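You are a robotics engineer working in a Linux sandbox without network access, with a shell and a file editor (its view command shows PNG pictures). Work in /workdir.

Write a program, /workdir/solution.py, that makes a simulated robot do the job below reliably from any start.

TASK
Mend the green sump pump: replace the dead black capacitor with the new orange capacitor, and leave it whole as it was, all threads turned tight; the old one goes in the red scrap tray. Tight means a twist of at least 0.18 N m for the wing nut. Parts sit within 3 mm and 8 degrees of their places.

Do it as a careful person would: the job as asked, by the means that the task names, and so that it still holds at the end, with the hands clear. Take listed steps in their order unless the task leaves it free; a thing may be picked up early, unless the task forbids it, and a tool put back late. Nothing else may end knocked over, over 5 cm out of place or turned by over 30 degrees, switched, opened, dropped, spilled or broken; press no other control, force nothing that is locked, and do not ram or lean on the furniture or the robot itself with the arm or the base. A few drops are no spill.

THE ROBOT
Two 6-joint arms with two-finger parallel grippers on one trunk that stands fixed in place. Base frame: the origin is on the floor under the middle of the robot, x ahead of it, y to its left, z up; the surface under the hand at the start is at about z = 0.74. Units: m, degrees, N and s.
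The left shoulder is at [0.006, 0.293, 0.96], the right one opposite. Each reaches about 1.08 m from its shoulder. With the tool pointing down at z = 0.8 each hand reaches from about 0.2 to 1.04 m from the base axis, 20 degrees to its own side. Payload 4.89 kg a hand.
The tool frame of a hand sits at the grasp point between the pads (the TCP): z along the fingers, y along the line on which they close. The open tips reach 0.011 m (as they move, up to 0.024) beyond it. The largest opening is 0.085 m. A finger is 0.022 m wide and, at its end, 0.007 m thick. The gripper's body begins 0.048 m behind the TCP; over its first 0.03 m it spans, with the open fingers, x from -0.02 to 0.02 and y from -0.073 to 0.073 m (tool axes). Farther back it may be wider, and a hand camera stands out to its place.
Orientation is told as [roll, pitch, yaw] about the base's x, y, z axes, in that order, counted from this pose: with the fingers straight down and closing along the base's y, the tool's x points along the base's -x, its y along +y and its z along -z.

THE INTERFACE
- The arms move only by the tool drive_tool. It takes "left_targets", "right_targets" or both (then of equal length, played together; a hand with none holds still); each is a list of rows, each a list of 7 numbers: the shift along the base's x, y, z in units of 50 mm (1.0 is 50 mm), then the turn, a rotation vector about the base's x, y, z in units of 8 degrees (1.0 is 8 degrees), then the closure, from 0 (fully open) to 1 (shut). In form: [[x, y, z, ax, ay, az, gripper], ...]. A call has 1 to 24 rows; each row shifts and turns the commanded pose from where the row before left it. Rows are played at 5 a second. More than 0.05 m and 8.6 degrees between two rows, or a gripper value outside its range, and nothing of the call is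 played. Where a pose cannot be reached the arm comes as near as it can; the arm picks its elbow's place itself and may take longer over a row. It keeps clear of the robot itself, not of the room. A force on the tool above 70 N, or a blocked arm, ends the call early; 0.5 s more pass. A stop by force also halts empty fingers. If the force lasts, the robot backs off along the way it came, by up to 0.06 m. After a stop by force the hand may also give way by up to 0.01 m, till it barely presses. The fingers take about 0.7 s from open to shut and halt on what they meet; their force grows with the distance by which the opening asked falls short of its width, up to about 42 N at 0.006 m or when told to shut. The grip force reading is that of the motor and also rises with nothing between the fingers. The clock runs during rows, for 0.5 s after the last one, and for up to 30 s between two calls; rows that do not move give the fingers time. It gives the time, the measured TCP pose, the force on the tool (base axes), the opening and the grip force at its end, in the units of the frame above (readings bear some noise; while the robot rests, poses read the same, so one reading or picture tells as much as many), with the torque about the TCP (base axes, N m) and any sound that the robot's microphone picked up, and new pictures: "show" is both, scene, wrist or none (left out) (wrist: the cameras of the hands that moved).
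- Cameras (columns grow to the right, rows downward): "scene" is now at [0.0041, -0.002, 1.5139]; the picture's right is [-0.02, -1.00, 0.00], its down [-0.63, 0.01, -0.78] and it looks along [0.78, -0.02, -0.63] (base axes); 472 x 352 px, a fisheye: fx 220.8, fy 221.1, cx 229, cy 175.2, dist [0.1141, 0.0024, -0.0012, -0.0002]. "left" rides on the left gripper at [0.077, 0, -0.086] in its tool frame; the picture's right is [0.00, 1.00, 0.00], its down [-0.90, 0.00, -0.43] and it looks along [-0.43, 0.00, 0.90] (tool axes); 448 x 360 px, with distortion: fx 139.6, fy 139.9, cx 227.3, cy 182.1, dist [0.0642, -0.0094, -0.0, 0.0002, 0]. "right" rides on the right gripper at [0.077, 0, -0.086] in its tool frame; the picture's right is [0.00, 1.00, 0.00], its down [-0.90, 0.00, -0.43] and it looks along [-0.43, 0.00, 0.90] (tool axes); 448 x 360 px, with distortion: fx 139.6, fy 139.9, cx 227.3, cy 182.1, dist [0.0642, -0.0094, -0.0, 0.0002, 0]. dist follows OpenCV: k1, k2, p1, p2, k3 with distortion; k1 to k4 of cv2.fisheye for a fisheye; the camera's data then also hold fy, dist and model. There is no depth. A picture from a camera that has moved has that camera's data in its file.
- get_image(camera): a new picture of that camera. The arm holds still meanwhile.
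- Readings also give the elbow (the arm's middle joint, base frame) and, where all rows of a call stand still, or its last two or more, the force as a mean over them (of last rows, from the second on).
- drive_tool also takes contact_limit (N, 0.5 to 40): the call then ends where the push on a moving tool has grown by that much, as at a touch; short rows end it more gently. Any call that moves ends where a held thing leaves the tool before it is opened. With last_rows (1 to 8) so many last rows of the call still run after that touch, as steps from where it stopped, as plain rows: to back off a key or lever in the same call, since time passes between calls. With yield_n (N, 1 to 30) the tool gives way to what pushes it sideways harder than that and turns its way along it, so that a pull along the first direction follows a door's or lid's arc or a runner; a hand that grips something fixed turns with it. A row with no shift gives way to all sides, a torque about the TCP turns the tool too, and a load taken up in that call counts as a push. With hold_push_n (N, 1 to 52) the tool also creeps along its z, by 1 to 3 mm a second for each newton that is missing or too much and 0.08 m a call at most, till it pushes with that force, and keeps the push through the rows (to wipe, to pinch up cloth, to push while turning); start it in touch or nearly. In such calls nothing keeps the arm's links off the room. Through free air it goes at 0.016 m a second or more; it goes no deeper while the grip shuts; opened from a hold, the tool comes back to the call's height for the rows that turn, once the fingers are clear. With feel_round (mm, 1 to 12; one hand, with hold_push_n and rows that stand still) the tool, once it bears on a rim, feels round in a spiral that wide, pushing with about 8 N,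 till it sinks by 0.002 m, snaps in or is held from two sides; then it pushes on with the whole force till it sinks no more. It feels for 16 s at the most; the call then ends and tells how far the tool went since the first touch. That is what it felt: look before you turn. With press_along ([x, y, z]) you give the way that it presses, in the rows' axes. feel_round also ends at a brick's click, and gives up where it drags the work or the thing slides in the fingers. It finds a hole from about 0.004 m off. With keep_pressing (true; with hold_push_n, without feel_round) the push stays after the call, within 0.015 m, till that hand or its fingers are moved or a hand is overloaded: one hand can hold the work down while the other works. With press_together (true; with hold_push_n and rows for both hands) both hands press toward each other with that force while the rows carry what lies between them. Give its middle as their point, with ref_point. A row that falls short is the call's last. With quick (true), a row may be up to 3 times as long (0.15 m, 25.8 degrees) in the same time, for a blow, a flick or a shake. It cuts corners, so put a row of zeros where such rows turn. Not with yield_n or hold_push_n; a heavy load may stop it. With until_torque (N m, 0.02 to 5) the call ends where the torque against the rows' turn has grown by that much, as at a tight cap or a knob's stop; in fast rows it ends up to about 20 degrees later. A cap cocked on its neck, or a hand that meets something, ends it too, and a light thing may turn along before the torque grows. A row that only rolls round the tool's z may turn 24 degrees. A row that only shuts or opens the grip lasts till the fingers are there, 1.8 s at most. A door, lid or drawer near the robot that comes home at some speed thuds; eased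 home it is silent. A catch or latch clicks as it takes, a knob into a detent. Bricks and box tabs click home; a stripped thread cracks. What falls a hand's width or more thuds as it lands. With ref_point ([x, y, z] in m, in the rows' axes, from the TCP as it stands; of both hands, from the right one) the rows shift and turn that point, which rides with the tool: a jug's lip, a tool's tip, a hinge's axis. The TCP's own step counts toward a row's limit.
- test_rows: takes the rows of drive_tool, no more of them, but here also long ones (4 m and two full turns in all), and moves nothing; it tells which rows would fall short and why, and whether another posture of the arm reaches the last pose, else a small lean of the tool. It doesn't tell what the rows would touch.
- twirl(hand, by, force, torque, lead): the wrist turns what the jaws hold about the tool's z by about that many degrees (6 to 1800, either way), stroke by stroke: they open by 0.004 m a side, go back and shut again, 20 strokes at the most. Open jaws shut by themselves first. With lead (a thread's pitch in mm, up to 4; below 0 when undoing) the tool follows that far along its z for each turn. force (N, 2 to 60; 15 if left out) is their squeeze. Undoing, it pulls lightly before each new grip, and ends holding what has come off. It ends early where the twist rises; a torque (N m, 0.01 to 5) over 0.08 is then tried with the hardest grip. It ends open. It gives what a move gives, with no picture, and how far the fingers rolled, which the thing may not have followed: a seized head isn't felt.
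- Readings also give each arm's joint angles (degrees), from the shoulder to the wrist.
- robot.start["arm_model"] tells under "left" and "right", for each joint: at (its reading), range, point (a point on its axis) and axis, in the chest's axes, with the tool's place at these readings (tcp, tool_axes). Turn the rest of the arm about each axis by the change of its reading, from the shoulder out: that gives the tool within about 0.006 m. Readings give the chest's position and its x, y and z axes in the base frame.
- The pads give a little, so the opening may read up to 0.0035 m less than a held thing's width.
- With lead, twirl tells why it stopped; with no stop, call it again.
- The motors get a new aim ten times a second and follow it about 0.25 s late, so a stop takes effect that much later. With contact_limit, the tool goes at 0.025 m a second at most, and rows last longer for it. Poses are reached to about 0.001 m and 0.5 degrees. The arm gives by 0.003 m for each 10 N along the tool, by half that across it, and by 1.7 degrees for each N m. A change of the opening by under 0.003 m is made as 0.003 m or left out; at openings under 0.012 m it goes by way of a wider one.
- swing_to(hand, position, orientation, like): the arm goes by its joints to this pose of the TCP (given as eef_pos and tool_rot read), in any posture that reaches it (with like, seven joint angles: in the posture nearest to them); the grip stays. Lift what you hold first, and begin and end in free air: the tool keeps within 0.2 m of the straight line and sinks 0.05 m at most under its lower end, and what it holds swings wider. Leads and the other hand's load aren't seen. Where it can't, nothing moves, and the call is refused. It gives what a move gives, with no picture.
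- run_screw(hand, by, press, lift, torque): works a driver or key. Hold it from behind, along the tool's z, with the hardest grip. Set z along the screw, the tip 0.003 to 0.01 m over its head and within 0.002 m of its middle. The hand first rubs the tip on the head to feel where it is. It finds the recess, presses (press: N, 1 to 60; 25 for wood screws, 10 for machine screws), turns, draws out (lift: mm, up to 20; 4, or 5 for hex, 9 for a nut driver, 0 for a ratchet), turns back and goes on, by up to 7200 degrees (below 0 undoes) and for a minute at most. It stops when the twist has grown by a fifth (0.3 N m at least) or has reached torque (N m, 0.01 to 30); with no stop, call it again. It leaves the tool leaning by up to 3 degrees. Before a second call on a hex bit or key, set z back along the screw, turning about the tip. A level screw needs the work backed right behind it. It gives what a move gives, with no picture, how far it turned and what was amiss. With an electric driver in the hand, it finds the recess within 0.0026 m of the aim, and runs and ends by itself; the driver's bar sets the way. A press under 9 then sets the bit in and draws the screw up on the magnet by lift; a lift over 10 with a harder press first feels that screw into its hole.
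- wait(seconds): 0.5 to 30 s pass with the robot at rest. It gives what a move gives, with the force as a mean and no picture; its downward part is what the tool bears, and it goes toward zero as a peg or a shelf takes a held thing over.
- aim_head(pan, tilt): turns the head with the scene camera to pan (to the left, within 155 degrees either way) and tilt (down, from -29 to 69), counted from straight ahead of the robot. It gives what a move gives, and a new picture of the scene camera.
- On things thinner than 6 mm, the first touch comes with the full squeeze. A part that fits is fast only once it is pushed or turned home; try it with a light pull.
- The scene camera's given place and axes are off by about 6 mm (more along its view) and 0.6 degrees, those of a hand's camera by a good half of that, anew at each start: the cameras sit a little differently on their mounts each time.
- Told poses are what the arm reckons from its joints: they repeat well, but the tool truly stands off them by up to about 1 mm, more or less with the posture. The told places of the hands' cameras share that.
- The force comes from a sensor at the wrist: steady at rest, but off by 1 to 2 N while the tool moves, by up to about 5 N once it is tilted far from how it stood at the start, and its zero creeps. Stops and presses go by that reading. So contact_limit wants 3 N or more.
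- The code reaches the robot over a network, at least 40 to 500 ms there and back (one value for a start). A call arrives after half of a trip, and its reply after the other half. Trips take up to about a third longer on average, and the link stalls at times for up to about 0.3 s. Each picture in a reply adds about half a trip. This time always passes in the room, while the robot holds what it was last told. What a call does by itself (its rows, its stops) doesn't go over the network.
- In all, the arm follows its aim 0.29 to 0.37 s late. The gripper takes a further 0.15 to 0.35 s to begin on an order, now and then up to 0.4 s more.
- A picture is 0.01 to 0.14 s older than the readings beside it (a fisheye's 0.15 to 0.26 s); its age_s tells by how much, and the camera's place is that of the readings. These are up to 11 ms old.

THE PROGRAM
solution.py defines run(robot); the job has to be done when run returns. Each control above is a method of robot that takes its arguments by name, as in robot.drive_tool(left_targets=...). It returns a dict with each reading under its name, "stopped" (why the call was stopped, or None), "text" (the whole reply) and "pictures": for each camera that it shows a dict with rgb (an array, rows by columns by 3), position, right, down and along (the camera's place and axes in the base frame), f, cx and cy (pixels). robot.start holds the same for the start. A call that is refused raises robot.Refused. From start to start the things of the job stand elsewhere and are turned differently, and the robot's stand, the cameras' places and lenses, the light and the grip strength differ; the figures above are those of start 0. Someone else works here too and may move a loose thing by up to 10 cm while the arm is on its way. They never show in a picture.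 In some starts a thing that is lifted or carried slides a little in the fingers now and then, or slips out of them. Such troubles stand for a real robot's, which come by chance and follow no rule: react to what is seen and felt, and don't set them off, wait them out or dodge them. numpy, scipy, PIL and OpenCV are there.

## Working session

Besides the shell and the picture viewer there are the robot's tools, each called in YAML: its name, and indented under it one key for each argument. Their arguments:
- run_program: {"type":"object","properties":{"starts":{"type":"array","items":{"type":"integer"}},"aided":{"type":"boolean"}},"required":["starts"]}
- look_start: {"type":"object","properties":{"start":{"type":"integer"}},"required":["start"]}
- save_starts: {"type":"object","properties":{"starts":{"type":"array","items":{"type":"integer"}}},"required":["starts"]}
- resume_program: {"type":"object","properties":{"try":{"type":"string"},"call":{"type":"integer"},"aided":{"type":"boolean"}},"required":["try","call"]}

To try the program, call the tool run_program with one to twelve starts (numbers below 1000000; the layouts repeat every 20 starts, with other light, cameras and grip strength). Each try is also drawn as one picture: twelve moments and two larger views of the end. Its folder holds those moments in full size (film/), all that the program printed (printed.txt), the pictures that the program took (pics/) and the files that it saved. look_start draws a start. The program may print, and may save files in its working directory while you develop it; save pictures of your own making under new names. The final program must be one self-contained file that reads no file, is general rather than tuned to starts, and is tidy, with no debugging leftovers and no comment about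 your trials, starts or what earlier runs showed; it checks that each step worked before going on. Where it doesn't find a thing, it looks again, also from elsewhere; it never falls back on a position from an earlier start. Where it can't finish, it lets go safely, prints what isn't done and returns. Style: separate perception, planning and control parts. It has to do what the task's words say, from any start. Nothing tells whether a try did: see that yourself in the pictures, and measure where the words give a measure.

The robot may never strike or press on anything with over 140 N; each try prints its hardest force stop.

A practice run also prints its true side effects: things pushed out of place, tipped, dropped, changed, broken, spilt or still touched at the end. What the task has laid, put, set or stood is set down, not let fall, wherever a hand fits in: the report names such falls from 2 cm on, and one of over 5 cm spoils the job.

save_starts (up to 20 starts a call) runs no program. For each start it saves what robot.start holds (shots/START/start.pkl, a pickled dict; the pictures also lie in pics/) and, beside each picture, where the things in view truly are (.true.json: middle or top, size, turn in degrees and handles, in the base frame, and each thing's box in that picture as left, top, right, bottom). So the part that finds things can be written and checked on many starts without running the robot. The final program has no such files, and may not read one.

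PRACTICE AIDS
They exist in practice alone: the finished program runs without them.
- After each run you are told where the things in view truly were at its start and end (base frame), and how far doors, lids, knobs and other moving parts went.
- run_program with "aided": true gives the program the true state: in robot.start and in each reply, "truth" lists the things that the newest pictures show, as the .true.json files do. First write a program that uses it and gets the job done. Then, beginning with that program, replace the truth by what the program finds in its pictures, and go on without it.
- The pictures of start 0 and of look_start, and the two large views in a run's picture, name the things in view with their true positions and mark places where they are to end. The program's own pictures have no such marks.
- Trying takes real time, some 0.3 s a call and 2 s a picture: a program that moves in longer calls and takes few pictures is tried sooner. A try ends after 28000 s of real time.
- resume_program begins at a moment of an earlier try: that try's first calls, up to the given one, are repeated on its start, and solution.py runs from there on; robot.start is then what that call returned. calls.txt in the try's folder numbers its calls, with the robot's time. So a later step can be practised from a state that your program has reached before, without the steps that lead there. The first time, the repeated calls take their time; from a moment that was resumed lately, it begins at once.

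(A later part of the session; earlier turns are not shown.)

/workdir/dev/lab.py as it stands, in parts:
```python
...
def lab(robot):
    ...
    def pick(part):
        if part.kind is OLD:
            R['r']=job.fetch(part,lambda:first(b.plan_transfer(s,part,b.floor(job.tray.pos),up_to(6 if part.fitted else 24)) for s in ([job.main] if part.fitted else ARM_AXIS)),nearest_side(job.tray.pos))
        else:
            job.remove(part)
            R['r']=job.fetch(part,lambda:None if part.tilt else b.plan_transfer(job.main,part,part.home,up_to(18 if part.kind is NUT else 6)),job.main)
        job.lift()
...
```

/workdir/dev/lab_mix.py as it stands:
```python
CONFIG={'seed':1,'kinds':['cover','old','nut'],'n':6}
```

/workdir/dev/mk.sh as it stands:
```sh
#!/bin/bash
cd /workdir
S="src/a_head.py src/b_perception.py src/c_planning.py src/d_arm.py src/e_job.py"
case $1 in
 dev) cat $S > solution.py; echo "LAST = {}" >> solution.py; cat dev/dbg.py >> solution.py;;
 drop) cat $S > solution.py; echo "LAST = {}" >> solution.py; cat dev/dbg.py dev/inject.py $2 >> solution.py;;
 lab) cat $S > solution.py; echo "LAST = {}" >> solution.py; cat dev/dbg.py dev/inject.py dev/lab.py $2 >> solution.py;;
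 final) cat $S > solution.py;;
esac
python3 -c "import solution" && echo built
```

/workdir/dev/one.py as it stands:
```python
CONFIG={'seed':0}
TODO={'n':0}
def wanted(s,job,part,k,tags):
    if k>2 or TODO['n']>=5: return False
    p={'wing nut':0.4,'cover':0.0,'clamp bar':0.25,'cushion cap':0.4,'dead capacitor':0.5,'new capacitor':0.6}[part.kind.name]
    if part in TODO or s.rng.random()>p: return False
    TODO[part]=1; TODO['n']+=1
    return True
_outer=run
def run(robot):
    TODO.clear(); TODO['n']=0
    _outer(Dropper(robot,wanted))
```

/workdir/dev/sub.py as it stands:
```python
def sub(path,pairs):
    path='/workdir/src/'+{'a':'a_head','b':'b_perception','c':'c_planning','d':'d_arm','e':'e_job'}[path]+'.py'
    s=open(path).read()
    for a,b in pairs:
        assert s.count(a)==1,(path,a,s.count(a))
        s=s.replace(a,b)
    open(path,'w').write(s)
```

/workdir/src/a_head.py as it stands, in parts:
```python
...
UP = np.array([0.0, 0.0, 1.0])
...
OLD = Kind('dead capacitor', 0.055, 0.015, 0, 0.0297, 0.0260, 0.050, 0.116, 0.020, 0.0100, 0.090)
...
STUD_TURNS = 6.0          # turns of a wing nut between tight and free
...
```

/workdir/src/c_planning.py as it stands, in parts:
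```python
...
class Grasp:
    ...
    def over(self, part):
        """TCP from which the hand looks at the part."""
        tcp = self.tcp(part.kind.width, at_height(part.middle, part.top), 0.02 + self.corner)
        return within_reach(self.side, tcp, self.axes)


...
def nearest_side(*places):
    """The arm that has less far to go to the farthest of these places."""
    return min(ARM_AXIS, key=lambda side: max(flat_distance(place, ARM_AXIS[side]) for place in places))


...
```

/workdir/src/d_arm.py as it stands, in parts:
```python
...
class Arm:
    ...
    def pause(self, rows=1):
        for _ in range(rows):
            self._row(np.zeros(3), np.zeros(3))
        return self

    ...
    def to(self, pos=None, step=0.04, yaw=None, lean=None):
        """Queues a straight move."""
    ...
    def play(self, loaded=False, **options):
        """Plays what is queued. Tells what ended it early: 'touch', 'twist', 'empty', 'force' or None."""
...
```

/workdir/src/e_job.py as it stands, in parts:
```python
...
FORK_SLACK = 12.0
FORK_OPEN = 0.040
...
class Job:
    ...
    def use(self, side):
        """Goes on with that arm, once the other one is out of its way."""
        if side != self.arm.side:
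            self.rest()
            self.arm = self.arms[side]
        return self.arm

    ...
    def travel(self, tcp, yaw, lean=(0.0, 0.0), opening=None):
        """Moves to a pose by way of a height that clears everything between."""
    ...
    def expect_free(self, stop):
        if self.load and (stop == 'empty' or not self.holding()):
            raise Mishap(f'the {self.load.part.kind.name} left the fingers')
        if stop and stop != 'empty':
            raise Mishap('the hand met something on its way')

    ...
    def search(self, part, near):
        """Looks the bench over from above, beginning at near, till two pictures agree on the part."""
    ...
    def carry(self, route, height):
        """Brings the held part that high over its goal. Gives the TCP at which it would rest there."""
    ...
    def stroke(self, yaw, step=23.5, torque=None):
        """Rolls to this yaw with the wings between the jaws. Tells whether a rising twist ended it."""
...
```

resume_program:
  try: "044_start165"
  call: 84
  aided: true

```text
start 165: the program ran to its end; ended at 226 s after 7 calls; force stops 0; side effects: none; picture: runs/045_start165/film.png
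truly, at the start (base frame, m): new orange capacitor middle [0.728, -0.149, 0.767], turned 16.0 degrees; sump pump cover middle [0.607, 0.02, 0.918], turned -90.0 degrees; wing nut middle [0.663, 0.02, 0.93], turned -90.0 degrees; wing nut middle [0.561, 0.079, 0.93], turned -90.0 degrees; wing nut middle [0.561, -0.039, 0.93], turned -90.0 degrees; red scrap tray top [0.689, 0.204, 0.744], turned -125.0 degrees; green sump pump middle [0.604, 0.008, 0.836], turned -90.0 degrees
truly, at the end (base frame, m): new orange capacitor middle [0.728, -0.149, 0.767], turned 16.0 degrees; sump pump cover middle [0.607, 0.02, 0.918], turned -90.0 degrees; wing nut middle [0.663, 0.02, 0.936], turned 1.0 degrees; wing nut middle [0.561, 0.079, 0.93], turned -90.0 degrees; wing nut middle [0.561, -0.039, 0.93], turned -90.0 degrees; red scrap tray top [0.689, 0.204, 0.744], turned -125.0 degrees; green sump pump middle [0.603, 0.008, 0.836], turned -90.0 degrees; red scrap tray middle [0.689, 0.204, 0.755], turned -125.0 degrees; leaflet middle [0.896, -0.271, 0.873], turned -96.0 degrees; casing tube middle [0.605, 0.43, 0.809], turned -90.0 degrees
fork -90 w 40.6 tw 0.02 [0. 0. 0.] [663.  20. 936.] -91
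ccw True -74 w 9.4 tw -0.09 [0. 1. 0.] [663.  20. 936.] -89
cw False -150 w 7.4 tw 0.04 [-0.  0. -0.] [663.  20. 936.] -139
back False -78 w 7.0 tw 0.0 [-0.  0.  0.] [663.  20. 936.] -87
on False 10 w 7.0 tw 0.0 [ 0.  1. -0.] [663.  20. 936.] 1
open 0 w 47.6 tw 0.0 [0. 0. 0.] [663.  20. 936.] 1
calls 7 t 226.0 cpu 0.0 [n7]
```

```bash
cd /workdir; python3 dev/story.py 044_start167 249 312 | cut -c1-150; python3 dev/story.py 044_start162 173 235 | cut -c1-150
```

```text
249 lab/carry l[750 131 978] r[-0 0 32] w0.0 F[-1 -1 0] stopped in row 1: the held thing left the tool B(562 23 755 y-148 t90) T(927 359 755 y-46 t90)
250 lab/recover/free_hand l[750 131 978] r[-0 0 32] w40.1 B(562 23 755 y-148 t90) T(927 359 755 y-46 t90)
251 lab/recover/free_hand/rise l[750 131 1018] r[-0 0 32] w40.1 B(562 23 755 y-148 t90) T(927 359 755 y-46 t90)
252 /recover/sits_in_pump/use/rest l[360 310 1170] r[0 0 0] w40.1 B(562 23 755 y-148 t90) T(927 359 755 y-46 t90)
253 lab/recover/sits_in_pump r[794 -81 975] r[0 0 90] w50.4 B(794 -80 876 y90 t0) T(927 359 755 y-46 t90)
254 recover/sits_in_pump/touch_top r[794 -81 974] r[0 0 90] w0.0 B(794 -80 876 y90 t0) T(927 359 755 y-46 t90)
255 r/sits_in_pump/touch_top/lower r[794 -81 930] r[0 0 90] w0.0 B(794 -80 876 y90 t0) T(927 359 755 y-46 t90)
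256 lab/recover/sits_in_pump/rise r[794 -81 949] r[0 0 90] w0.0 B(794 -80 876 y90 t0) T(927 359 755 y-46 t90)
277 lab/recover/search r[814 -80 1050] r[0 0 150] w85.2 B(794 -80 876 y90 t0) T(927 359 755 y-46 t90)
281 ep/pick/park/take/look_closely r[807 -284 838] r[-0 0 -30] w50.4 B(807 -283 740 y0 t0) T(927 359 755 y-46 t90)
283 lab/recover/free_hand r[807 -284 838] r[-0 0 -30] w58.3 B(807 -283 740 y0 t0) T(927 359 755 y-46 t90)
284 lab/recover/free_hand/rise r[807 -284 879] r[-0 0 -30] w58.3 B(807 -283 740 y0 t0) T(927 359 755 y-46 t90)
297 lab/recover/search r[874 -281 1050] r[-0 0 0] w85.2 B(807 -283 740 y0 t0) T(927 359 755 y-46 t90)
299 ab/step/pick/take/look_closely r[976 -534 899] r[-0 -7 0] w50.4 F[0 0 0] stopped in row 13 (right hand): the arm was blocked; the commanded pos B(
300 lab/recover/free_hand r[976 -533 900] r[-0 -7 0] w58.3 B(989 -574 740 y0 t0) T(927 359 755 y-46 t90)
301 lab/recover/free_hand/rise r[974 -533 939] r[-0 -7 0] w58.3 B(989 -574 740 y0 t0) T(927 359 755 y-46 t90)
304 lab/recover/search r[899 -549 1051] r[-0 -0 -0] w85.2 F[-0 1 0] stopped in row 5 (right hand): the arm was blocked (forearm on somethi B(989 -574 
305 lab/recover/free_hand r[899 -549 1051] r[-0 -0 -0] w85.2 B(989 -574 740 y0 t0) T(927 359 755 y-46 t90)
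306 lab/recover/free_hand/rise r[883 -548 1090] r[-0 -0 -0] w85.2 B(989 -574 740 y0 t0) T(927 359 755 y-46 t90)
309 lab/recover/search r[898 -550 1050] r[-0 0 1] w85.2 F[0 0 0] stopped in row 5 (right hand): the arm was blocked (forearm on somethi B(989 -574 740
310 lab/recover/free_hand r[899 -550 1050] r[-0 0 1] w85.2 B(989 -574 740 y0 t0) T(927 359 755 y-46 t90)
311 lab/recover/free_hand/rise r[882 -548 1090] r[-0 0 0] w85.2 B(989 -574 740 y0 t0) T(927 359 755 y-46 t90)
312 lab/recover/search r[906 -514 1050] r[0 0 0] w85.2 B(989 -574 740 y0 t0) T(927 359 755 y-46 t90)
173 lab/carry l[647 189 998] r[-0 0 -90] w0.0 F[0 -0 -0] stopped in row 1: the held thing left the tool B(695 20 856 y90 t0)
174 lab/recover/free_hand l[647 188 998] r[-0 0 -90] w40.0 B(695 20 856 y90 t0)
175 lab/recover/free_hand/rise l[648 188 1039] r[0 0 -90] w40.0 B(695 20 856 y90 t0)
176 lab/recover/sits_in_pump l[695 20 975] r[-0 0 -90] w49.9 B(695 20 876 y90 t0)
177 recover/sits_in_pump/touch_top l[695 20 975] r[-0 0 -90] w0.0 B(695 20 876 y90 t0)
178 r/sits_in_pump/touch_top/lower l[696 20 930] r[-0 0 -90] w0.0 B(695 20 876 y90 t0)
179 lab/recover/sits_in_pump/rise l[695 20 950] r[0 0 -90] w0.0 B(695 20 876 y90 t0)
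186 lab/recover/search l[595 210 1050] r[0 -0 0] w85.3 B(695 20 876 y90 t0) T(638 198 771 y124 t180)
198 ep/pick/park/take/look_closely l[650 200 843] r[0 -0 27] w49.9 B(623 208 759 y-18 t90) T(638 198 771 y124 t180)
200 lab/step/pick/park/take/grip l[651 200 843] r[0 0 22] w80.0 B(662 175 759 y112 t90) T(638 198 771 y124 t180)
201 step/pick/park/take/grip/lower l[652 201 772] r[0 0 22] w80.0 B(662 175 759 y112 t90) T(638 198 771 y124 t180)
202 lab/step/pick/park/take/grip l[652 201 773] r[0 0 22] w29.6 B(662 175 759 y112 t90) T(635 196 771 y112 t180)
203 lab/step/pick/park/lift l[652 200 802] r[-0 0 22] w2.9 B(662 175 759 y112 t90) T(587 213 800 y62 t180)
204 lab/recover/free_hand l[652 200 802] r[-0 0 22] w40.0 B(662 175 759 y112 t90) T(584 208 771 y65 t180)
205 lab/recover/free_hand/rise l[652 201 842] r[-0 0 22] w40.0 B(662 175 759 y112 t90) T(584 208 771 y65 t180)
206 lab/recover/sits_in_pump l[695 20 975] r[0 0 -90] w49.9 B(695 20 876 y90 t0) T(584 208 771 y65 t180)
207 recover/sits_in_pump/touch_top l[695 20 975] r[0 0 -90] w0.0 B(695 20 876 y90 t0) T(584 208 771 y65 t180)
208 r/sits_in_pump/touch_top/lower l[695 20 930] r[0 0 -90] w0.0 B(695 20 876 y90 t0) T(584 208 771 y65 t180)
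209 lab/recover/sits_in_pump/rise l[695 20 950] r[0 0 -90] w0.0 B(695 20 876 y90 t0) T(584 208 771 y65 t180)
218 lab/recover/search l[776 220 1050] r[0 0 0] w85.3 B(695 20 876 y90 t0) T(584 208 771 y65 t180)
222 ab/step/pick/take/look_closely l[577 209 839] r[0 -0 -75] w50.5 B(576 209 740 y0 t0) T(584 208 771 y65 t180)
230 ep/pick/park/take/look_closely l[588 199 843] r[0 -0 -52] w50.5 B(584 226 759 y-82 t90) T(584 208 771 y65 t180)
233 lab/step/pick/park/take/grip l[591 200 842] r[0 -0 85] w66.4 B(579 225 759 y-65 t90) T(584 208 771 y65 t180)
234 step/pick/park/take/grip/lower l[592 199 787] r[0 -0 85] w66.4 F[0 0 1] touch B(579 225 759 y-65 t90) T(584 208 771 y65 t180)
235 lab/recover/free_hand l[591 200 787] r[0 -0 85] w74.5 B(579 225 759 y-65 t90) T(584 208 771 y65 t180)
```

```bash
cd /workdir/dev; python3 - <<'E'
from sub import sub
sub('e',[('''        self.travel(grasp.over(nut), low + (nut.yaw + 90 - low) % 180, grasp.lean, FORK_OPEN)
''','''        inward = 60.0 if nut.turns > STUD_TURNS - 1 else 0.0      # frees a nut that is caught on the thread's end
        lowest = low + inward + FORK_SLACK * bool(inward)
        self.travel(grasp.over(nut), lowest + (nut.yaw + 90 - lowest) % 180, grasp.lean, FORK_OPEN)
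'''),
('''        wings = arm.yaw
        if nut.turns == 0:
            self.stroke(arm.yaw + 35, 7.0)
''','''        wings = arm.yaw - inward
        if inward:
            self.stroke(wings - FORK_SLACK, 14.0, 0.25)
            nut.turns = STUD_TURNS - inward / 360
        elif nut.turns == 0:
            self.stroke(wings + 35, 7.0)
'''),
('''to_go = max(0.0, (STUD_TURNS - 0.3 + extra / 2 - nut.turns) * 360)''','''to_go = max(1.5 * inward, (STUD_TURNS - 0.3 + extra / 2 - nut.turns) * 360)'''),
('''if seen.tilt or part.kind is not OLD]''','''if seen.tilt or seen.aloft or part.kind is not OLD]'''),
('''if merit > 0.95 - 0.045 * number:''','''if merit > max(0.95 - 0.045 * number, 0.6):'''),
('''            part.fitted = False
            self.search(part, near)
''','''            part.fitted = False
            self.use(nearest_side(near))
            self.search(part, near)
''')])
E
cd ..; dev/mk.sh lab dev/lab_mix.py
```

```text
built
```

run_program:
  starts: [163,165]
  aided: true

```text
start 163: the program ran to its end; ended at 840 s after 303 calls; force stops 0; side effects: sump cap dead is still touched; sump cap dead was dropped, not set down; picture: runs/046_start163/film.png
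truly, at the start (base frame, m): new orange capacitor middle [0.782, 0.01, 0.767], turned 137.0 degrees; sump pump cover middle [0.657, -0.08, 0.918], turned -90.0 degrees; wing nut middle [0.611, -0.021, 0.93], turned -90.0 degrees; wing nut middle [0.611, -0.139, 0.93], turned -90.0 degrees; red scrap tray top [0.513, 0.118, 0.744], turned -59.0 degrees
truly, at the end (base frame, m): new orange capacitor middle [0.782, 0.01, 0.767], turned 137.0 degrees; red cushion cap middle [0.464, -0.27, 0.746], turned -150.0 degrees; sump pump cover middle [0.597, -0.28, 0.786], turned -90.0 degrees; clamp bar middle [0.385, -0.16, 0.744], turned -90.0 degrees; wing nut middle [0.466, -0.109, 0.75], turned -69.0 degrees; wing nut middle [0.475, -0.189, 0.75], turned 53.0 degrees; wing nut middle [0.465, -0.029, 0.75], turned -47.0 degrees; dead black capacitor middle [0.105, 0.086, 0.155], turned -107.0 degrees; red scrap tray top [0.512, 0.119, 0.744], turned -59.0 degrees
old n151 ? b90 m0.73 ok +50 t90 is not where@173
old n204 [-8,15,2] t90 e4 b90 m0.84 ok +57 t90 left fingers@240
old n263 FAIL the dead capacitor was not found +33 t90

start 165: the program ran to its end; ended at 856 s after 356 calls; force stops 0; side effects: none; picture: runs/046_start165/film.png
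truly, at the start (base frame, m): new orange capacitor middle [0.728, -0.149, 0.767], turned 16.0 degrees; sump pump cover middle [0.607, 0.02, 0.918], turned -90.0 degrees; wing nut middle [0.663, 0.02, 0.93], turned -90.0 degrees; wing nut middle [0.561, 0.079, 0.93], turned -90.0 degrees; wing nut middle [0.561, -0.039, 0.93], turned -90.0 degrees; red scrap tray top [0.689, 0.204, 0.744], turned -125.0 degrees; green sump pump middle [0.604, 0.008, 0.836], turned -90.0 degrees
truly, at the end (base frame, m): new orange capacitor middle [0.728, -0.149, 0.767], turned 16.0 degrees; sump pump cover middle [0.607, 0.02, 0.918], turned -90.0 degrees; wing nut middle [0.415, 0.06, 0.75], turned -177.0 degrees; wing nut middle [0.561, 0.079, 0.93], turned -90.0 degrees; wing nut middle [0.561, -0.039, 0.93], turned -90.0 degrees; red scrap tray top [0.689, 0.204, 0.744], turned -125.0 degrees
nut n64 [-15,8,1] t180 e3 b180 m0.98 ok +45  
nut n111 [20,-2,1] t98 e6 b0 m1.00 ok +35  
nut n149 [-21,-8,1] t180 e5 b180 m1.00 ok +62  found nothing stand@182
nut n212 [-8,0,1] t98 e4 b98 m0.95 ok +42  
nut n255 [-14,3,1] t180 e1 b0 m0.95 ok +49  
nut n305 [-31,-3,1] t98 e6 b98 m1.04 ok +36
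```

```bash
cd /workdir/dev; python3 - <<'E'
s=open('lab.py').read()
s=s.replace("""            if part.kind is OLD:
                job.travel(""","""            if CONFIG.get('seat'):
                job.carry(route,part.kind.entry+rng.uniform(0.002,0.016)); dropper.armed=1; job.expect_free(job.arm.to(job.arm.aim+UP*0.002).pause().play())
            elif part.kind is OLD:
                job.travel(""")
open('lab.py','w').write(s)
E
cd ..; echo "CONFIG={'seed':1,'kinds':['nut'],'n':5,'seat':1}" > dev/lab_seat.py; dev/mk.sh lab dev/lab_seat.py
```

```text
built
```

run_program:
  starts: [168,169]
  aided: true

```text
start 168: the program ran to its end; ended at 552 s after 208 calls; force stops 0; side effects: none; picture: runs/047_start168/film.png
truly, at the start (base frame, m): new orange capacitor middle [0.618, -0.145, 0.767], turned 6.0 degrees; sump pump cover middle [0.757, -0.03, 0.918], turned -90.0 degrees; wing nut middle [0.813, -0.03, 0.93], turned -90.0 degrees; wing nut middle [0.711, 0.029, 0.93], turned -90.0 degrees; wing nut middle [0.711, -0.089, 0.93], turned -90.0 degrees; red scrap tray top [0.627, 0.201, 0.744], turned -95.0 degrees; casing tube middle [0.755, 0.38, 0.809], turned -90.0 degrees; red scrap tray middle [0.627, 0.201, 0.755], turned -95.0 degrees
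truly, at the end (base frame, m): new orange capacitor middle [0.618, -0.145, 0.767], turned 6.0 degrees; sump pump cover middle [0.757, -0.03, 0.918], turned -90.0 degrees; wing nut middle [0.565, -0.06, 0.75], turned 117.0 degrees; wing nut middle [0.711, 0.029, 0.93], turned -90.0 degrees; wing nut middle [0.711, -0.089, 0.93], turned -90.0 degrees; red scrap tray top [0.627, 0.201, 0.744], turned -95.0 degrees
nut n58 [7,0,20] t0 e0 b0 m0.00 ok +29  
nut n90 [7,0,20] t0 e0 b0 m0.00 ok +29  
nut n122 [7,0,20] t0 e0 b0 m0.00 ok +29  
nut n155 [-18,-3,1] t0 e3 b0 m0.99 ok +18  left fingers@157
nut n177 [-18,-3,1] t0 e1 b0 m0.00 ok +15

start 169: the program ran to its end; ended at 433 s after 187 calls; force stops 0; side effects: none; picture: runs/047_start169/film.png
truly, at the start (base frame, m): new orange capacitor middle [0.595, -0.087, 0.767], turned 150.0 degrees; sump pump cover middle [0.757, 0.02, 0.918], turned -90.0 degrees; wing nut middle [0.813, 0.02, 0.93], turned -90.0 degrees; wing nut middle [0.711, 0.079, 0.93], turned -90.0 degrees; wing nut middle [0.711, -0.039, 0.93], turned -90.0 degrees; red scrap tray top [0.808, 0.201, 0.744], turned -85.0 degrees
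truly, at the end (base frame, m): new orange capacitor middle [0.595, -0.087, 0.767], turned 150.0 degrees; sump pump cover middle [0.757, 0.02, 0.918], turned -90.0 degrees; wing nut middle [0.564, 0.05, 0.75], turned -48.0 degrees; red scrap tray top [0.808, 0.201, 0.744], turned -85.0 degrees
nut n57 [-3,-6,20] t0 e0 b0 m0.00 ok +29  
nut n88 [-3,-6,20] t0 e0 b0 m0.00 ok +29  
nut n120 [-18,3,1] t0 e0 b0 m0.00 ok +14  
nut n137 [-18,3,1] t0 e0 b0 m0.00 ok +14  
nut n153 [-21,10,1] t0 e0 b0 m0.96 ok +18  left fingers@155
```

```bash
cd /workdir; echo "CONFIG={'seed':1,'kinds':['cover','bar','cap','new'],'n':4,'seat':1}" > dev/lab_seat.py; dev/mk.sh lab dev/lab_seat.py
```

```text
built
```

run_program:
  starts: [170,171,172,173,174,175]
  aided: true

```text
start 170: the program ran to its end; ended at 788 s after 300 calls; force stops 0; side effects: none; picture: runs/048_start170/film.png
truly, at the start (base frame, m): new orange capacitor middle [0.832, -0.022, 0.767], turned 156.0 degrees; sump pump cover middle [0.657, -0.03, 0.918], turned -90.0 degrees; wing nut middle [0.713, -0.03, 0.93], turned -90.0 degrees; wing nut middle [0.611, 0.029, 0.93], turned -90.0 degrees; wing nut middle [0.611, -0.089, 0.93], turned -90.0 degrees; red scrap tray top [0.686, 0.174, 0.744], turned -66.0 degrees; green sump pump middle [0.653, -0.042, 0.836], turned -90.0 degrees
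truly, at the end (base frame, m): new orange capacitor middle [0.384, -0.011, 0.767], turned 148.0 degrees; red cushion cap middle [0.474, -0.24, 0.746], turned -45.0 degrees; sump pump cover middle [0.604, -0.219, 0.786], turned 0.0 degrees; clamp bar middle [0.384, -0.12, 0.744], turned -90.0 degrees; wing nut middle [0.465, -0.07, 0.75], turned -68.0 degrees; wing nut middle [0.485, -0.161, 0.75], turned 54.0 degrees; wing nut middle [0.464, 0.01, 0.75], turned -48.0 degrees; dead black capacitor middle [0.684, 0.175, 0.771], turned -45.0 degrees; red scrap tray top [0.686, 0.174, 0.744], turned -66.0 degrees
new n189 [0,0,14] t0 e1 b0 m0.91 ok +24  
new n216 [0,0,14] t0 e1 b0 m0.00 ok +24  
new n243 [0,0,14] t0 e2 b0 m0.00 ok +24  
new n270 [-26,2,3] t0 e1 b0 m0.00 ok +15

start 171: the program ran to its end; ended at 793 s after 285 calls; force stops 0; side effects: none; picture: runs/048_start171/film.png
truly, at the start (base frame, m): new orange capacitor middle [0.739, -0.133, 0.767], turned -141.0 degrees; sump pump cover middle [0.657, 0.02, 0.918], turned -90.0 degrees; wing nut middle [0.713, 0.02, 0.93], turned -90.0 degrees; wing nut middle [0.611, 0.079, 0.93], turned -90.0 degrees; wing nut middle [0.611, -0.039, 0.93], turned -90.0 degrees; red scrap tray top [0.733, 0.256, 0.744], turned -119.0 degrees; casing tube middle [0.655, 0.43, 0.809], turned -90.0 degrees; green sump pump middle [0.654, 0.008, 0.836], turned -90.0 degrees
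truly, at the end (base frame, m): new orange capacitor middle [0.739, -0.133, 0.767], turned -141.0 degrees; red cushion cap middle [0.385, -0.001, 0.746], turned -82.0 degrees; sump pump cover middle [0.537, 0.271, 0.786], turned -90.0 degrees; clamp bar middle [0.385, 0.109, 0.744], turned -90.0 degrees; wing nut middle [0.465, 0.059, 0.75], turned 73.0 degrees; wing nut middle [0.484, 0.14, 0.75], turned 50.0 degrees; wing nut middle [0.465, -0.02, 0.75], turned -51.0 degrees; dead black capacitor middle [0.645, 0.02, 0.883], turned -90.0 degrees; red scrap tray top [0.733, 0.256, 0.744], turned -119.0 degrees
cap n161 [0,0,17] t0 e1 b0 m0.00 ok +25  
cap n189 [0,0,17] t0 e1 b0 m0.00 ok +25  
cap n217 [0,0,17] t0 e1 b0 m0.00 ok +25  
cap n245 [0,0,17] t0 e1 b0 m0.00 ok +25

start 172: the program ran to its end; ended at 700 s after 254 calls; force stops 0; side effects: none; picture: runs/048_start172/film.png
truly, at the start (base frame, m): new orange capacitor middle [0.864, -0.07, 0.767], turned 19.0 degrees; sump pump cover middle [0.707, -0.08, 0.918], turned -90.0 degrees; wing nut middle [0.763, -0.08, 0.93], turned -90.0 degrees; wing nut middle [0.661, -0.021, 0.93], turned -90.0 degrees; wing nut middle [0.661, -0.139, 0.93], turned -90.0 degrees; red scrap tray top [0.61, 0.089, 0.744], turned -89.0 degrees
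truly, at the end (base frame, m): new orange capacitor middle [0.864, -0.07, 0.767], turned 19.0 degrees; red cushion cap middle [0.695, -0.08, 0.908], turned -90.0 degrees; sump pump cover middle [0.647, -0.281, 0.786], turned -90.0 degrees; clamp bar middle [0.695, -0.08, 0.919], turned -90.0 degrees; wing nut middle [0.516, -0.109, 0.75], turned -69.0 degrees; wing nut middle [0.526, -0.19, 0.75], turned 50.0 degrees; wing nut middle [0.515, -0.029, 0.75], turned -46.0 degrees; red scrap tray top [0.61, 0.089, 0.744], turned -89.0 degrees
cover n133 [1,0,18] t0 e12 b0 m0.00 ok +25  
cover n160 [1,0,18] t0 e11 b0 m0.00 ok +25  
cover n187 [1,0,18] t0 e12 b0 m0.00 ok +25  
cover n214 [1,0,18] t0 e12 b0 m0.00 ok +25

start 173: the program ran to its end; ended at 710 s after 260 calls; force stops 0; side effects: none; picture: runs/048_start173/film.png
truly, at the start (base frame, m): new orange capacitor middle [0.828, -0.053, 0.767], turned 32.0 degrees; sump pump cover middle [0.707, -0.13, 0.918], turned -90.0 degrees; wing nut middle [0.763, -0.13, 0.93], turned -90.0 degrees; wing nut middle [0.661, -0.071, 0.93], turned -90.0 degrees; wing nut middle [0.661, -0.189, 0.93], turned -90.0 degrees; red scrap tray top [0.593, 0.101, 0.744], turned -110.0 degrees; casing tube middle [0.705, 0.28, 0.809], turned -90.0 degrees; red scrap tray middle [0.593, 0.101, 0.755], turned -110.0 degrees
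truly, at the end (base frame, m): new orange capacitor middle [0.828, -0.053, 0.767], turned 32.0 degrees; red cushion cap middle [0.695, -0.13, 0.908], turned -90.0 degrees; sump pump cover middle [0.646, -0.33, 0.786], turned -90.0 degrees; clamp bar middle [0.434, -0.21, 0.744], turned -90.0 degrees; wing nut middle [0.515, -0.159, 0.75], turned -63.0 degrees; wing nut middle [0.524, -0.24, 0.75], turned 59.0 degrees; wing nut middle [0.514, -0.08, 0.75], turned -37.0 degrees; red scrap tray top [0.593, 0.101, 0.744], turned -110.0 degrees
bar n144 [0,0,18] t0 e3 b0 m0.00 ok +22  
bar n169 [0,0,18] t0 e3 b0 m0.00 ok +23  
bar n195 [0,0,18] t0 e3 b0 m0.00 ok +24  
bar n222 [0,0,18] t0 e3 b0 m0.00 ok +23

start 174: the program ran to its end; ended at 736 s after 281 calls; force stops 0; side effects: none; picture: runs/048_start174/film.png
truly, at the start (base frame, m): new orange capacitor middle [0.651, -0.226, 0.767], turned 28.0 degrees; sump pump cover middle [0.757, -0.03, 0.918], turned -90.0 degrees; wing nut middle [0.711, 0.029, 0.93], turned -90.0 degrees; wing nut middle [0.711, -0.089, 0.93], turned -90.0 degrees; red scrap tray top [0.618, 0.179, 0.744], turned -80.0 degrees
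truly, at the end (base frame, m): new orange capacitor middle [0.651, -0.226, 0.767], turned 28.0 degrees; red cushion cap middle [0.564, -0.22, 0.746], turned -43.0 degrees; sump pump cover middle [0.775, -0.249, 0.786], turned 0.0 degrees; clamp bar middle [0.484, -0.11, 0.744], turned -90.0 degrees; wing nut middle [0.565, -0.059, 0.75], turned -59.0 degrees; wing nut middle [0.565, 0.02, 0.75], turned -37.0 degrees; dead black capacitor middle [0.745, -0.03, 0.883], turned -90.0 degrees; red scrap tray top [0.618, 0.179, 0.744], turned -80.0 degrees
cap n156 [0,0,17] t0 e1 b0 m0.00 ok +25  
cap n184 [0,0,17] t0 e1 b0 m0.00 ok +25  
cap n213 [0,0,17] t0 e1 b0 m0.00 ok +25  
cap n241 [0,0,17] t0 e1 b0 m0.00 ok +25

start 175: the program ran to its end; ended at 858 s after 332 calls; force stops 0; side effects: none; picture: runs/048_start175/film.png
truly, at the start (base frame, m): new orange capacitor middle [0.594, -0.104, 0.767], turned -101.0 degrees; sump pump cover middle [0.707, 0.02, 0.918], turned -90.0 degrees; wing nut middle [0.763, 0.02, 0.93], turned -90.0 degrees; wing nut middle [0.661, 0.079, 0.93], turned -90.0 degrees; wing nut middle [0.661, -0.039, 0.93], turned -90.0 degrees; red scrap tray top [0.575, 0.202, 0.744], turned -96.0 degrees
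truly, at the end (base frame, m): new orange capacitor middle [0.594, -0.104, 0.767], turned -101.0 degrees; red cushion cap middle [0.445, 0.01, 0.746], turned 27.0 degrees; sump pump cover middle [0.407, 0.28, 0.786], turned -90.0 degrees; clamp bar middle [0.726, 0.24, 0.744], turned 0.0 degrees; wing nut middle [0.515, 0.05, 0.75], turned 71.0 degrees; wing nut middle [0.576, 0.004, 0.75], turned 61.0 degrees; wing nut middle [0.455, 0.1, 0.75], turned -52.0 degrees; dead black capacitor middle [0.695, 0.02, 0.883], turned -90.0 degrees; red scrap tray top [0.575, 0.202, 0.744], turned -96.0 degrees
cap n172 [0,0,17] t0 e0 b0 m1.10 ok +24  
cap n199 [0,0,17] t0 e1 b0 m0.00 ok +23  
cap n225 [0,0,17] t0 e1 b0 m0.00 ok +64  left fingers@236
cap n293 [0,0,17] t0 e0 b0 m1.00 ok +24
```

```bash
cd /workdir; sed -i "s/TODO\['n'\]>=5/TODO['n']>=2/; s/'wing nut':0.4,'cover':0.0,'clamp bar':0.25,'cushion cap':0.4,'dead capacitor':0.5,'new capacitor':0.6/'wing nut':0.12,'cover':0.1,'clamp bar':0.5,'cushion cap':0.25,'dead capacitor':0.2,'new capacitor':0.4/" dev/one.py; dev/mk.sh drop dev/one.py; cat dev/fin.py
```

```text
built
"""end state of aided or unaided runs from the log"""
import sys,glob,os,pickle,numpy as np
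for d in sorted(glob.glob('/workdir/runs/'+sys.argv[1])):
    if not os.path.exists(d+'/log.pkl'): continue
    L=pickle.load(open(d+'/log.pkl','rb')); last={}; C=None; nuts={}
    tw={}
    for e in L:
        for t in e.get('truth',[]):
            if 'centre' not in t: continue
            if 'cover' in t['name'] and C is None: C=np.array(t['centre'])
            if 'wing nut' in t['name'] and C is not None:
                v=np.array(t['centre'])-C
                if abs(np.hypot(v[0]+0.012,v[1])-0.068)<0.008 and v[2]>0: nuts[round(np.degrees(np.arctan2(v[1],v[0]+0.012))/120)%3]=t['centre'][2]
            else: last[t['name']]=t
        if 'tighten' in e['tags'] and 'stroke' in e['tags']:
            h='left' if 'left_targets' in e['kw'] else 'right'
            k=tuple(np.round(np.array(e[h+'_eef_pos'][:2])/0.04).astype(int)); tw[e['part'] and tuple(np.round(e['part'][1][:2],2))]=e[h+'_torque'][2]
    s=os.path.basename(d)
    if C is not None:
        for k in ('orange','cushion','bar','cover'):
            t=[v for n,v in last.items() if k in n and ('clamp' in n or k!='bar')]
            if t: v=(np.array(t[0]['centre'])-C)*1000; s+=f" {k}({v[0]:.0f},{v[1]:.0f},{v[2]:.0f};{t[0]['tilt']:.0f})"
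        s+=' nuts '+str(sorted(nuts.values()))
    print(s,'twist',[round(x,2) for x in tw.values()],'snap',sum('snap' in e.get('text','') for e in L),'crack',sum('crack' in e.get('text','') for e in L),'thud',sum('thud' in e.get('text','') for e in L))
```

run_program:
  starts: [176,177,178,179,180,181,182,183]
  aided: true

```text
start 176: the program ran to its end; ended at 772 s after 278 calls; force stops 0; side effects: none; picture: runs/049_start176/film.png
truly, at the start (base frame, m): new orange capacitor middle [0.648, -0.127, 0.767], turned 95.0 degrees; sump pump cover middle [0.757, 0.02, 0.918], turned -90.0 degrees; wing nut middle [0.711, 0.079, 0.93], turned -90.0 degrees; wing nut middle [0.711, -0.039, 0.93], turned -90.0 degrees; red scrap tray top [0.652, 0.214, 0.744], turned -83.0 degrees
truly, at the end (base frame, m): new orange capacitor middle [0.745, 0.02, 0.883], turned 96.0 degrees; red cushion cap middle [0.761, 0.103, 0.746], turned -20.0 degrees; sump pump cover middle [0.538, 0.202, 0.802], turned -90.0 degrees; clamp bar middle [0.475, 0.019, 0.744], turned -90.0 degrees; wing nut middle [0.565, 0.05, 0.75], turned 70.0 degrees; wing nut middle [0.565, -0.03, 0.75], turned 51.0 degrees; wing nut middle [0.525, 0.119, 0.75], turned -49.0 degrees; dead black capacitor middle [0.661, 0.216, 0.771], turned -105.0 degrees; red scrap tray top [0.661, 0.215, 0.744], turned -83.0 degrees
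DROP cover [n124]
Trouble: the cover left the fingers. [n124]
DROP cushion cap [n159]
Trouble: the cushion cap left the fingers. [n159]
Trouble: no way was found to move the cushion cap. [n202]
Trouble: no way was found to move the cushion cap. [n208]
Trouble: no way was found to move the cushion cap. [n220]
Trouble: no way was found to move the cushion cap. [n238]
Stopped: the cushion cap was not found. Not done: fit the cushion cap; fit the clamp bar; fit the cover; fit and tighten wing nut 1; fit and tighten wing nut 2; fit and tighten wing nut 3; check that the dead capacitor is in the tray. [n273]
calls 276 t 772.5 cpu 125.2 [n276]

start 177: the program ran to its end; ended at 1074 s after 374 calls; force stops 0; side effects: none; picture: runs/049_start177/film.png
truly, at the start (base frame, m): new orange capacitor middle [0.799, 0.149, 0.767], turned -161.0 degrees; sump pump cover middle [0.757, 0.02, 0.918], turned -90.0 degrees; wing nut middle [0.813, 0.02, 0.93], turned -90.0 degrees; wing nut middle [0.711, -0.039, 0.93], turned -90.0 degrees; red scrap tray top [0.747, 0.266, 0.744], turned -120.0 degrees
truly, at the end (base frame, m): sump pump cover middle [0.757, 0.019, 0.918], turned -90.0 degrees; dead black capacitor middle [0.747, 0.264, 0.771], turned -135.0 degrees; red scrap tray top [0.747, 0.266, 0.744], turned -120.0 degrees
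DROP wing nut [n86]
Trouble: the wing nut left the fingers. [n86]
DROP clamp bar [n140]
Trouble: the clamp bar left the fingers. [n140]
The pump is mended. [n369]
calls 372 t 1074.3 cpu 20.9 [n372]

start 178: the program ran to its end; ended at 1110 s after 378 calls; force stops 0; side effects: none; picture: runs/049_start178/film.png
truly, at the start (base frame, m): new orange capacitor middle [0.63, -0.112, 0.767], turned 58.0 degrees; sump pump cover middle [0.757, -0.03, 0.918], turned -90.0 degrees; wing nut middle [0.711, 0.029, 0.93], turned -90.0 degrees; wing nut middle [0.711, -0.089, 0.93], turned -90.0 degrees; red scrap tray top [0.8, 0.154, 0.744], turned -66.0 degrees
truly, at the end (base frame, m): sump pump cover middle [0.757, -0.031, 0.918], turned -90.0 degrees; dead black capacitor middle [0.801, 0.153, 0.771], turned -150.0 degrees; red scrap tray top [0.8, 0.154, 0.744], turned -66.0 degrees
DROP clamp bar [n128]
Trouble: the clamp bar left the fingers. [n128]
The pump is mended. [n374]
calls 377 t 1109.6 cpu 26.5 [n377]

start 179: the program ran to its end; ended at 1102 s after 389 calls; force stops 0; side effects: none; picture: runs/049_start179/film.png
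truly, at the start (base frame, m): new orange capacitor middle [0.492, -0.009, 0.767], turned 99.0 degrees; sump pump cover middle [0.607, -0.08, 0.918], turned -90.0 degrees; wing nut middle [0.663, -0.08, 0.93], turned -90.0 degrees; wing nut middle [0.561, -0.021, 0.93], turned -90.0 degrees; wing nut middle [0.561, -0.139, 0.93], turned -90.0 degrees; red scrap tray top [0.517, 0.131, 0.744], turned -87.0 degrees; casing tube middle [0.605, 0.33, 0.809], turned -90.0 degrees; red scrap tray middle [0.517, 0.131, 0.755], turned -87.0 degrees; green sump pump middle [0.603, -0.092, 0.836], turned -90.0 degrees
truly, at the end (base frame, m): sump pump cover middle [0.606, -0.08, 0.918], turned -90.0 degrees; wing nut middle [0.561, -0.021, 0.93], turned 11.0 degrees; wing nut middle [0.561, -0.139, 0.93], turned -56.0 degrees; dead black capacitor middle [0.516, 0.132, 0.771], turned -90.0 degrees; red scrap tray top [0.517, 0.131, 0.744], turned -87.0 degrees; casing tube middle [0.605, 0.33, 0.809], turned -90.0 degrees
DROP wing nut [n110]
Trouble: the wing nut left the fingers. [n110]
DROP clamp bar [n135]
Trouble: the clamp bar left the fingers. [n135]
Trouble: the cushion cap left the fingers. [n194]
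The pump is mended. [n384]
calls 387 t 1101.5 cpu 21.6 [n387]

start 180: the program ran to its end; ended at 1168 s after 407 calls; force stops 0; side effects: none; picture: runs/049_start180/film.png
truly, at the start (base frame, m): new orange capacitor middle [0.747, -0.329, 0.767], turned -178.0 degrees; sump pump cover middle [0.857, -0.13, 0.918], turned -90.0 degrees; wing nut middle [0.913, -0.13, 0.93], turned -90.0 degrees; wing nut middle [0.811, -0.189, 0.93], turned -90.0 degrees; red scrap tray top [0.743, 0.103, 0.744], turned -55.0 degrees
truly, at the end (base frame, m): sump pump cover middle [0.857, -0.131, 0.918], turned -90.0 degrees; wing nut middle [0.811, -0.189, 0.93], turned -79.0 degrees; dead black capacitor middle [0.742, 0.102, 0.759], turned -117.0 degrees; red scrap tray top [0.743, 0.103, 0.744], turned -55.0 degrees
DROP clamp bar [n130]
Trouble: the clamp bar left the fingers. [n130]
DROP dead capacitor [n155]
Trouble: the dead capacitor left the fingers. [n155]
The pump is mended. [n402]
calls 405 t 1167.6 cpu 27.2 [n405]

start 181: the program ran to its end; ended at 1087 s after 394 calls; force stops 0; side effects: none; picture: runs/049_start181/film.png
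truly, at the start (base frame, m): new orange capacitor middle [0.725, -0.151, 0.767], turned 35.0 degrees; sump pump cover middle [0.807, 0.02, 0.918], turned -90.0 degrees; wing nut middle [0.761, 0.079, 0.93], turned -90.0 degrees; wing nut middle [0.761, -0.039, 0.93], turned -90.0 degrees; red scrap tray top [0.796, 0.273, 0.744], turned -68.0 degrees
truly, at the end (base frame, m): sump pump cover middle [0.806, 0.02, 0.918], turned -90.0 degrees; dead black capacitor middle [0.794, 0.273, 0.771], turned -45.0 degrees; red scrap tray top [0.796, 0.273, 0.744], turned -68.0 degrees
DROP clamp bar [n138]
Trouble: the clamp bar left the fingers. [n138]
The pump is mended. [n390]
calls 393 t 1087.2 cpu 28.0 [n393]

start 182: the program ran to its end; ended at 1031 s after 388 calls; force stops 0; side effects: none; picture: runs/049_start182/film.png
truly, at the start (base frame, m): new orange capacitor middle [0.813, 0.031, 0.767], turned 0.0 degrees; sump pump cover middle [0.707, 0.02, 0.918], turned -90.0 degrees; wing nut middle [0.763, 0.02, 0.93], turned -90.0 degrees; wing nut middle [0.661, 0.079, 0.93], turned -90.0 degrees; wing nut middle [0.661, -0.039, 0.93], turned -90.0 degrees; red scrap tray top [0.638, 0.235, 0.744], turned -75.0 degrees; casing tube middle [0.705, 0.43, 0.809], turned -90.0 degrees
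truly, at the end (base frame, m): sump pump cover middle [0.707, 0.02, 0.918], turned -90.0 degrees; wing nut middle [0.661, 0.079, 0.93], turned 15.0 degrees; dead black capacitor middle [0.637, 0.235, 0.771], turned -90.0 degrees; red scrap tray top [0.638, 0.235, 0.744], turned -75.0 degrees
DROP clamp bar [n137]
Trouble: the clamp bar left the fingers. [n137]
DROP cushion cap [n153]
Trouble: the cushion cap left the fingers. [n153]
The pump is mended. [n383]
calls 386 t 1030.9 cpu 18.8 [n386]

start 183: the program ran to its end; ended at 877 s after 375 calls; force stops 0; side effects: none; picture: runs/049_start183/film.png
truly, at the start (base frame, m): new orange capacitor middle [0.782, 0.01, 0.767], turned 137.0 degrees; sump pump cover middle [0.657, -0.08, 0.918], turned -90.0 degrees; wing nut middle [0.713, -0.08, 0.93], turned -90.0 degrees; wing nut middle [0.611, -0.021, 0.93], turned -90.0 degrees; wing nut middle [0.611, -0.139, 0.93], turned -90.0 degrees; red scrap tray top [0.513, 0.118, 0.744], turned -59.0 degrees; casing tube middle [0.655, 0.33, 0.809], turned -90.0 degrees; green sump pump middle [0.653, -0.092, 0.836], turned -90.0 degrees
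truly, at the end (base frame, m): new orange capacitor middle [0.646, -0.079, 0.883], turned 77.0 degrees; red cushion cap middle [0.646, -0.08, 0.908], turned 67.0 degrees; sump pump cover middle [0.597, -0.28, 0.786], turned -90.0 degrees; clamp bar middle [0.46, -0.132, 0.744], turned -21.0 degrees; wing nut middle [0.466, -0.11, 0.75], turned -67.0 degrees; wing nut middle [0.476, -0.19, 0.75], turned 50.0 degrees; wing nut middle [0.465, -0.03, 0.75], turned -48.0 degrees; dead black capacitor middle [0.515, 0.118, 0.771], turned -75.0 degrees; red scrap tray top [0.513, 0.118, 0.744], turned -59.0 degrees
DROP clamp bar [n128]
Trouble: the clamp bar left the fingers. [n128]
DROP cushion cap [n144]
Trouble: the cushion cap left the fingers. [n144]
Trouble: the cushion cap left the fingers. [n216]
Trouble: no way was found to move the clamp bar. [n274]
Trouble: no way was found to move the clamp bar. [n286]
Trouble: no way was found to move the clamp bar. [n300]
Trouble: no way was found to move the clamp bar. [n320]
Trouble: no way was found to move the clamp bar. [n340]
Stopped: the clamp bar was not found. Not done: fit the clamp bar; fit the cover; fit and tighten wing nut 1; fit and tighten wing nut 2; fit and tighten wing nut 3; check that the dead capacitor is in the tray. [n370]
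calls 373 t 877.4 cpu 60.2 [n373]
```

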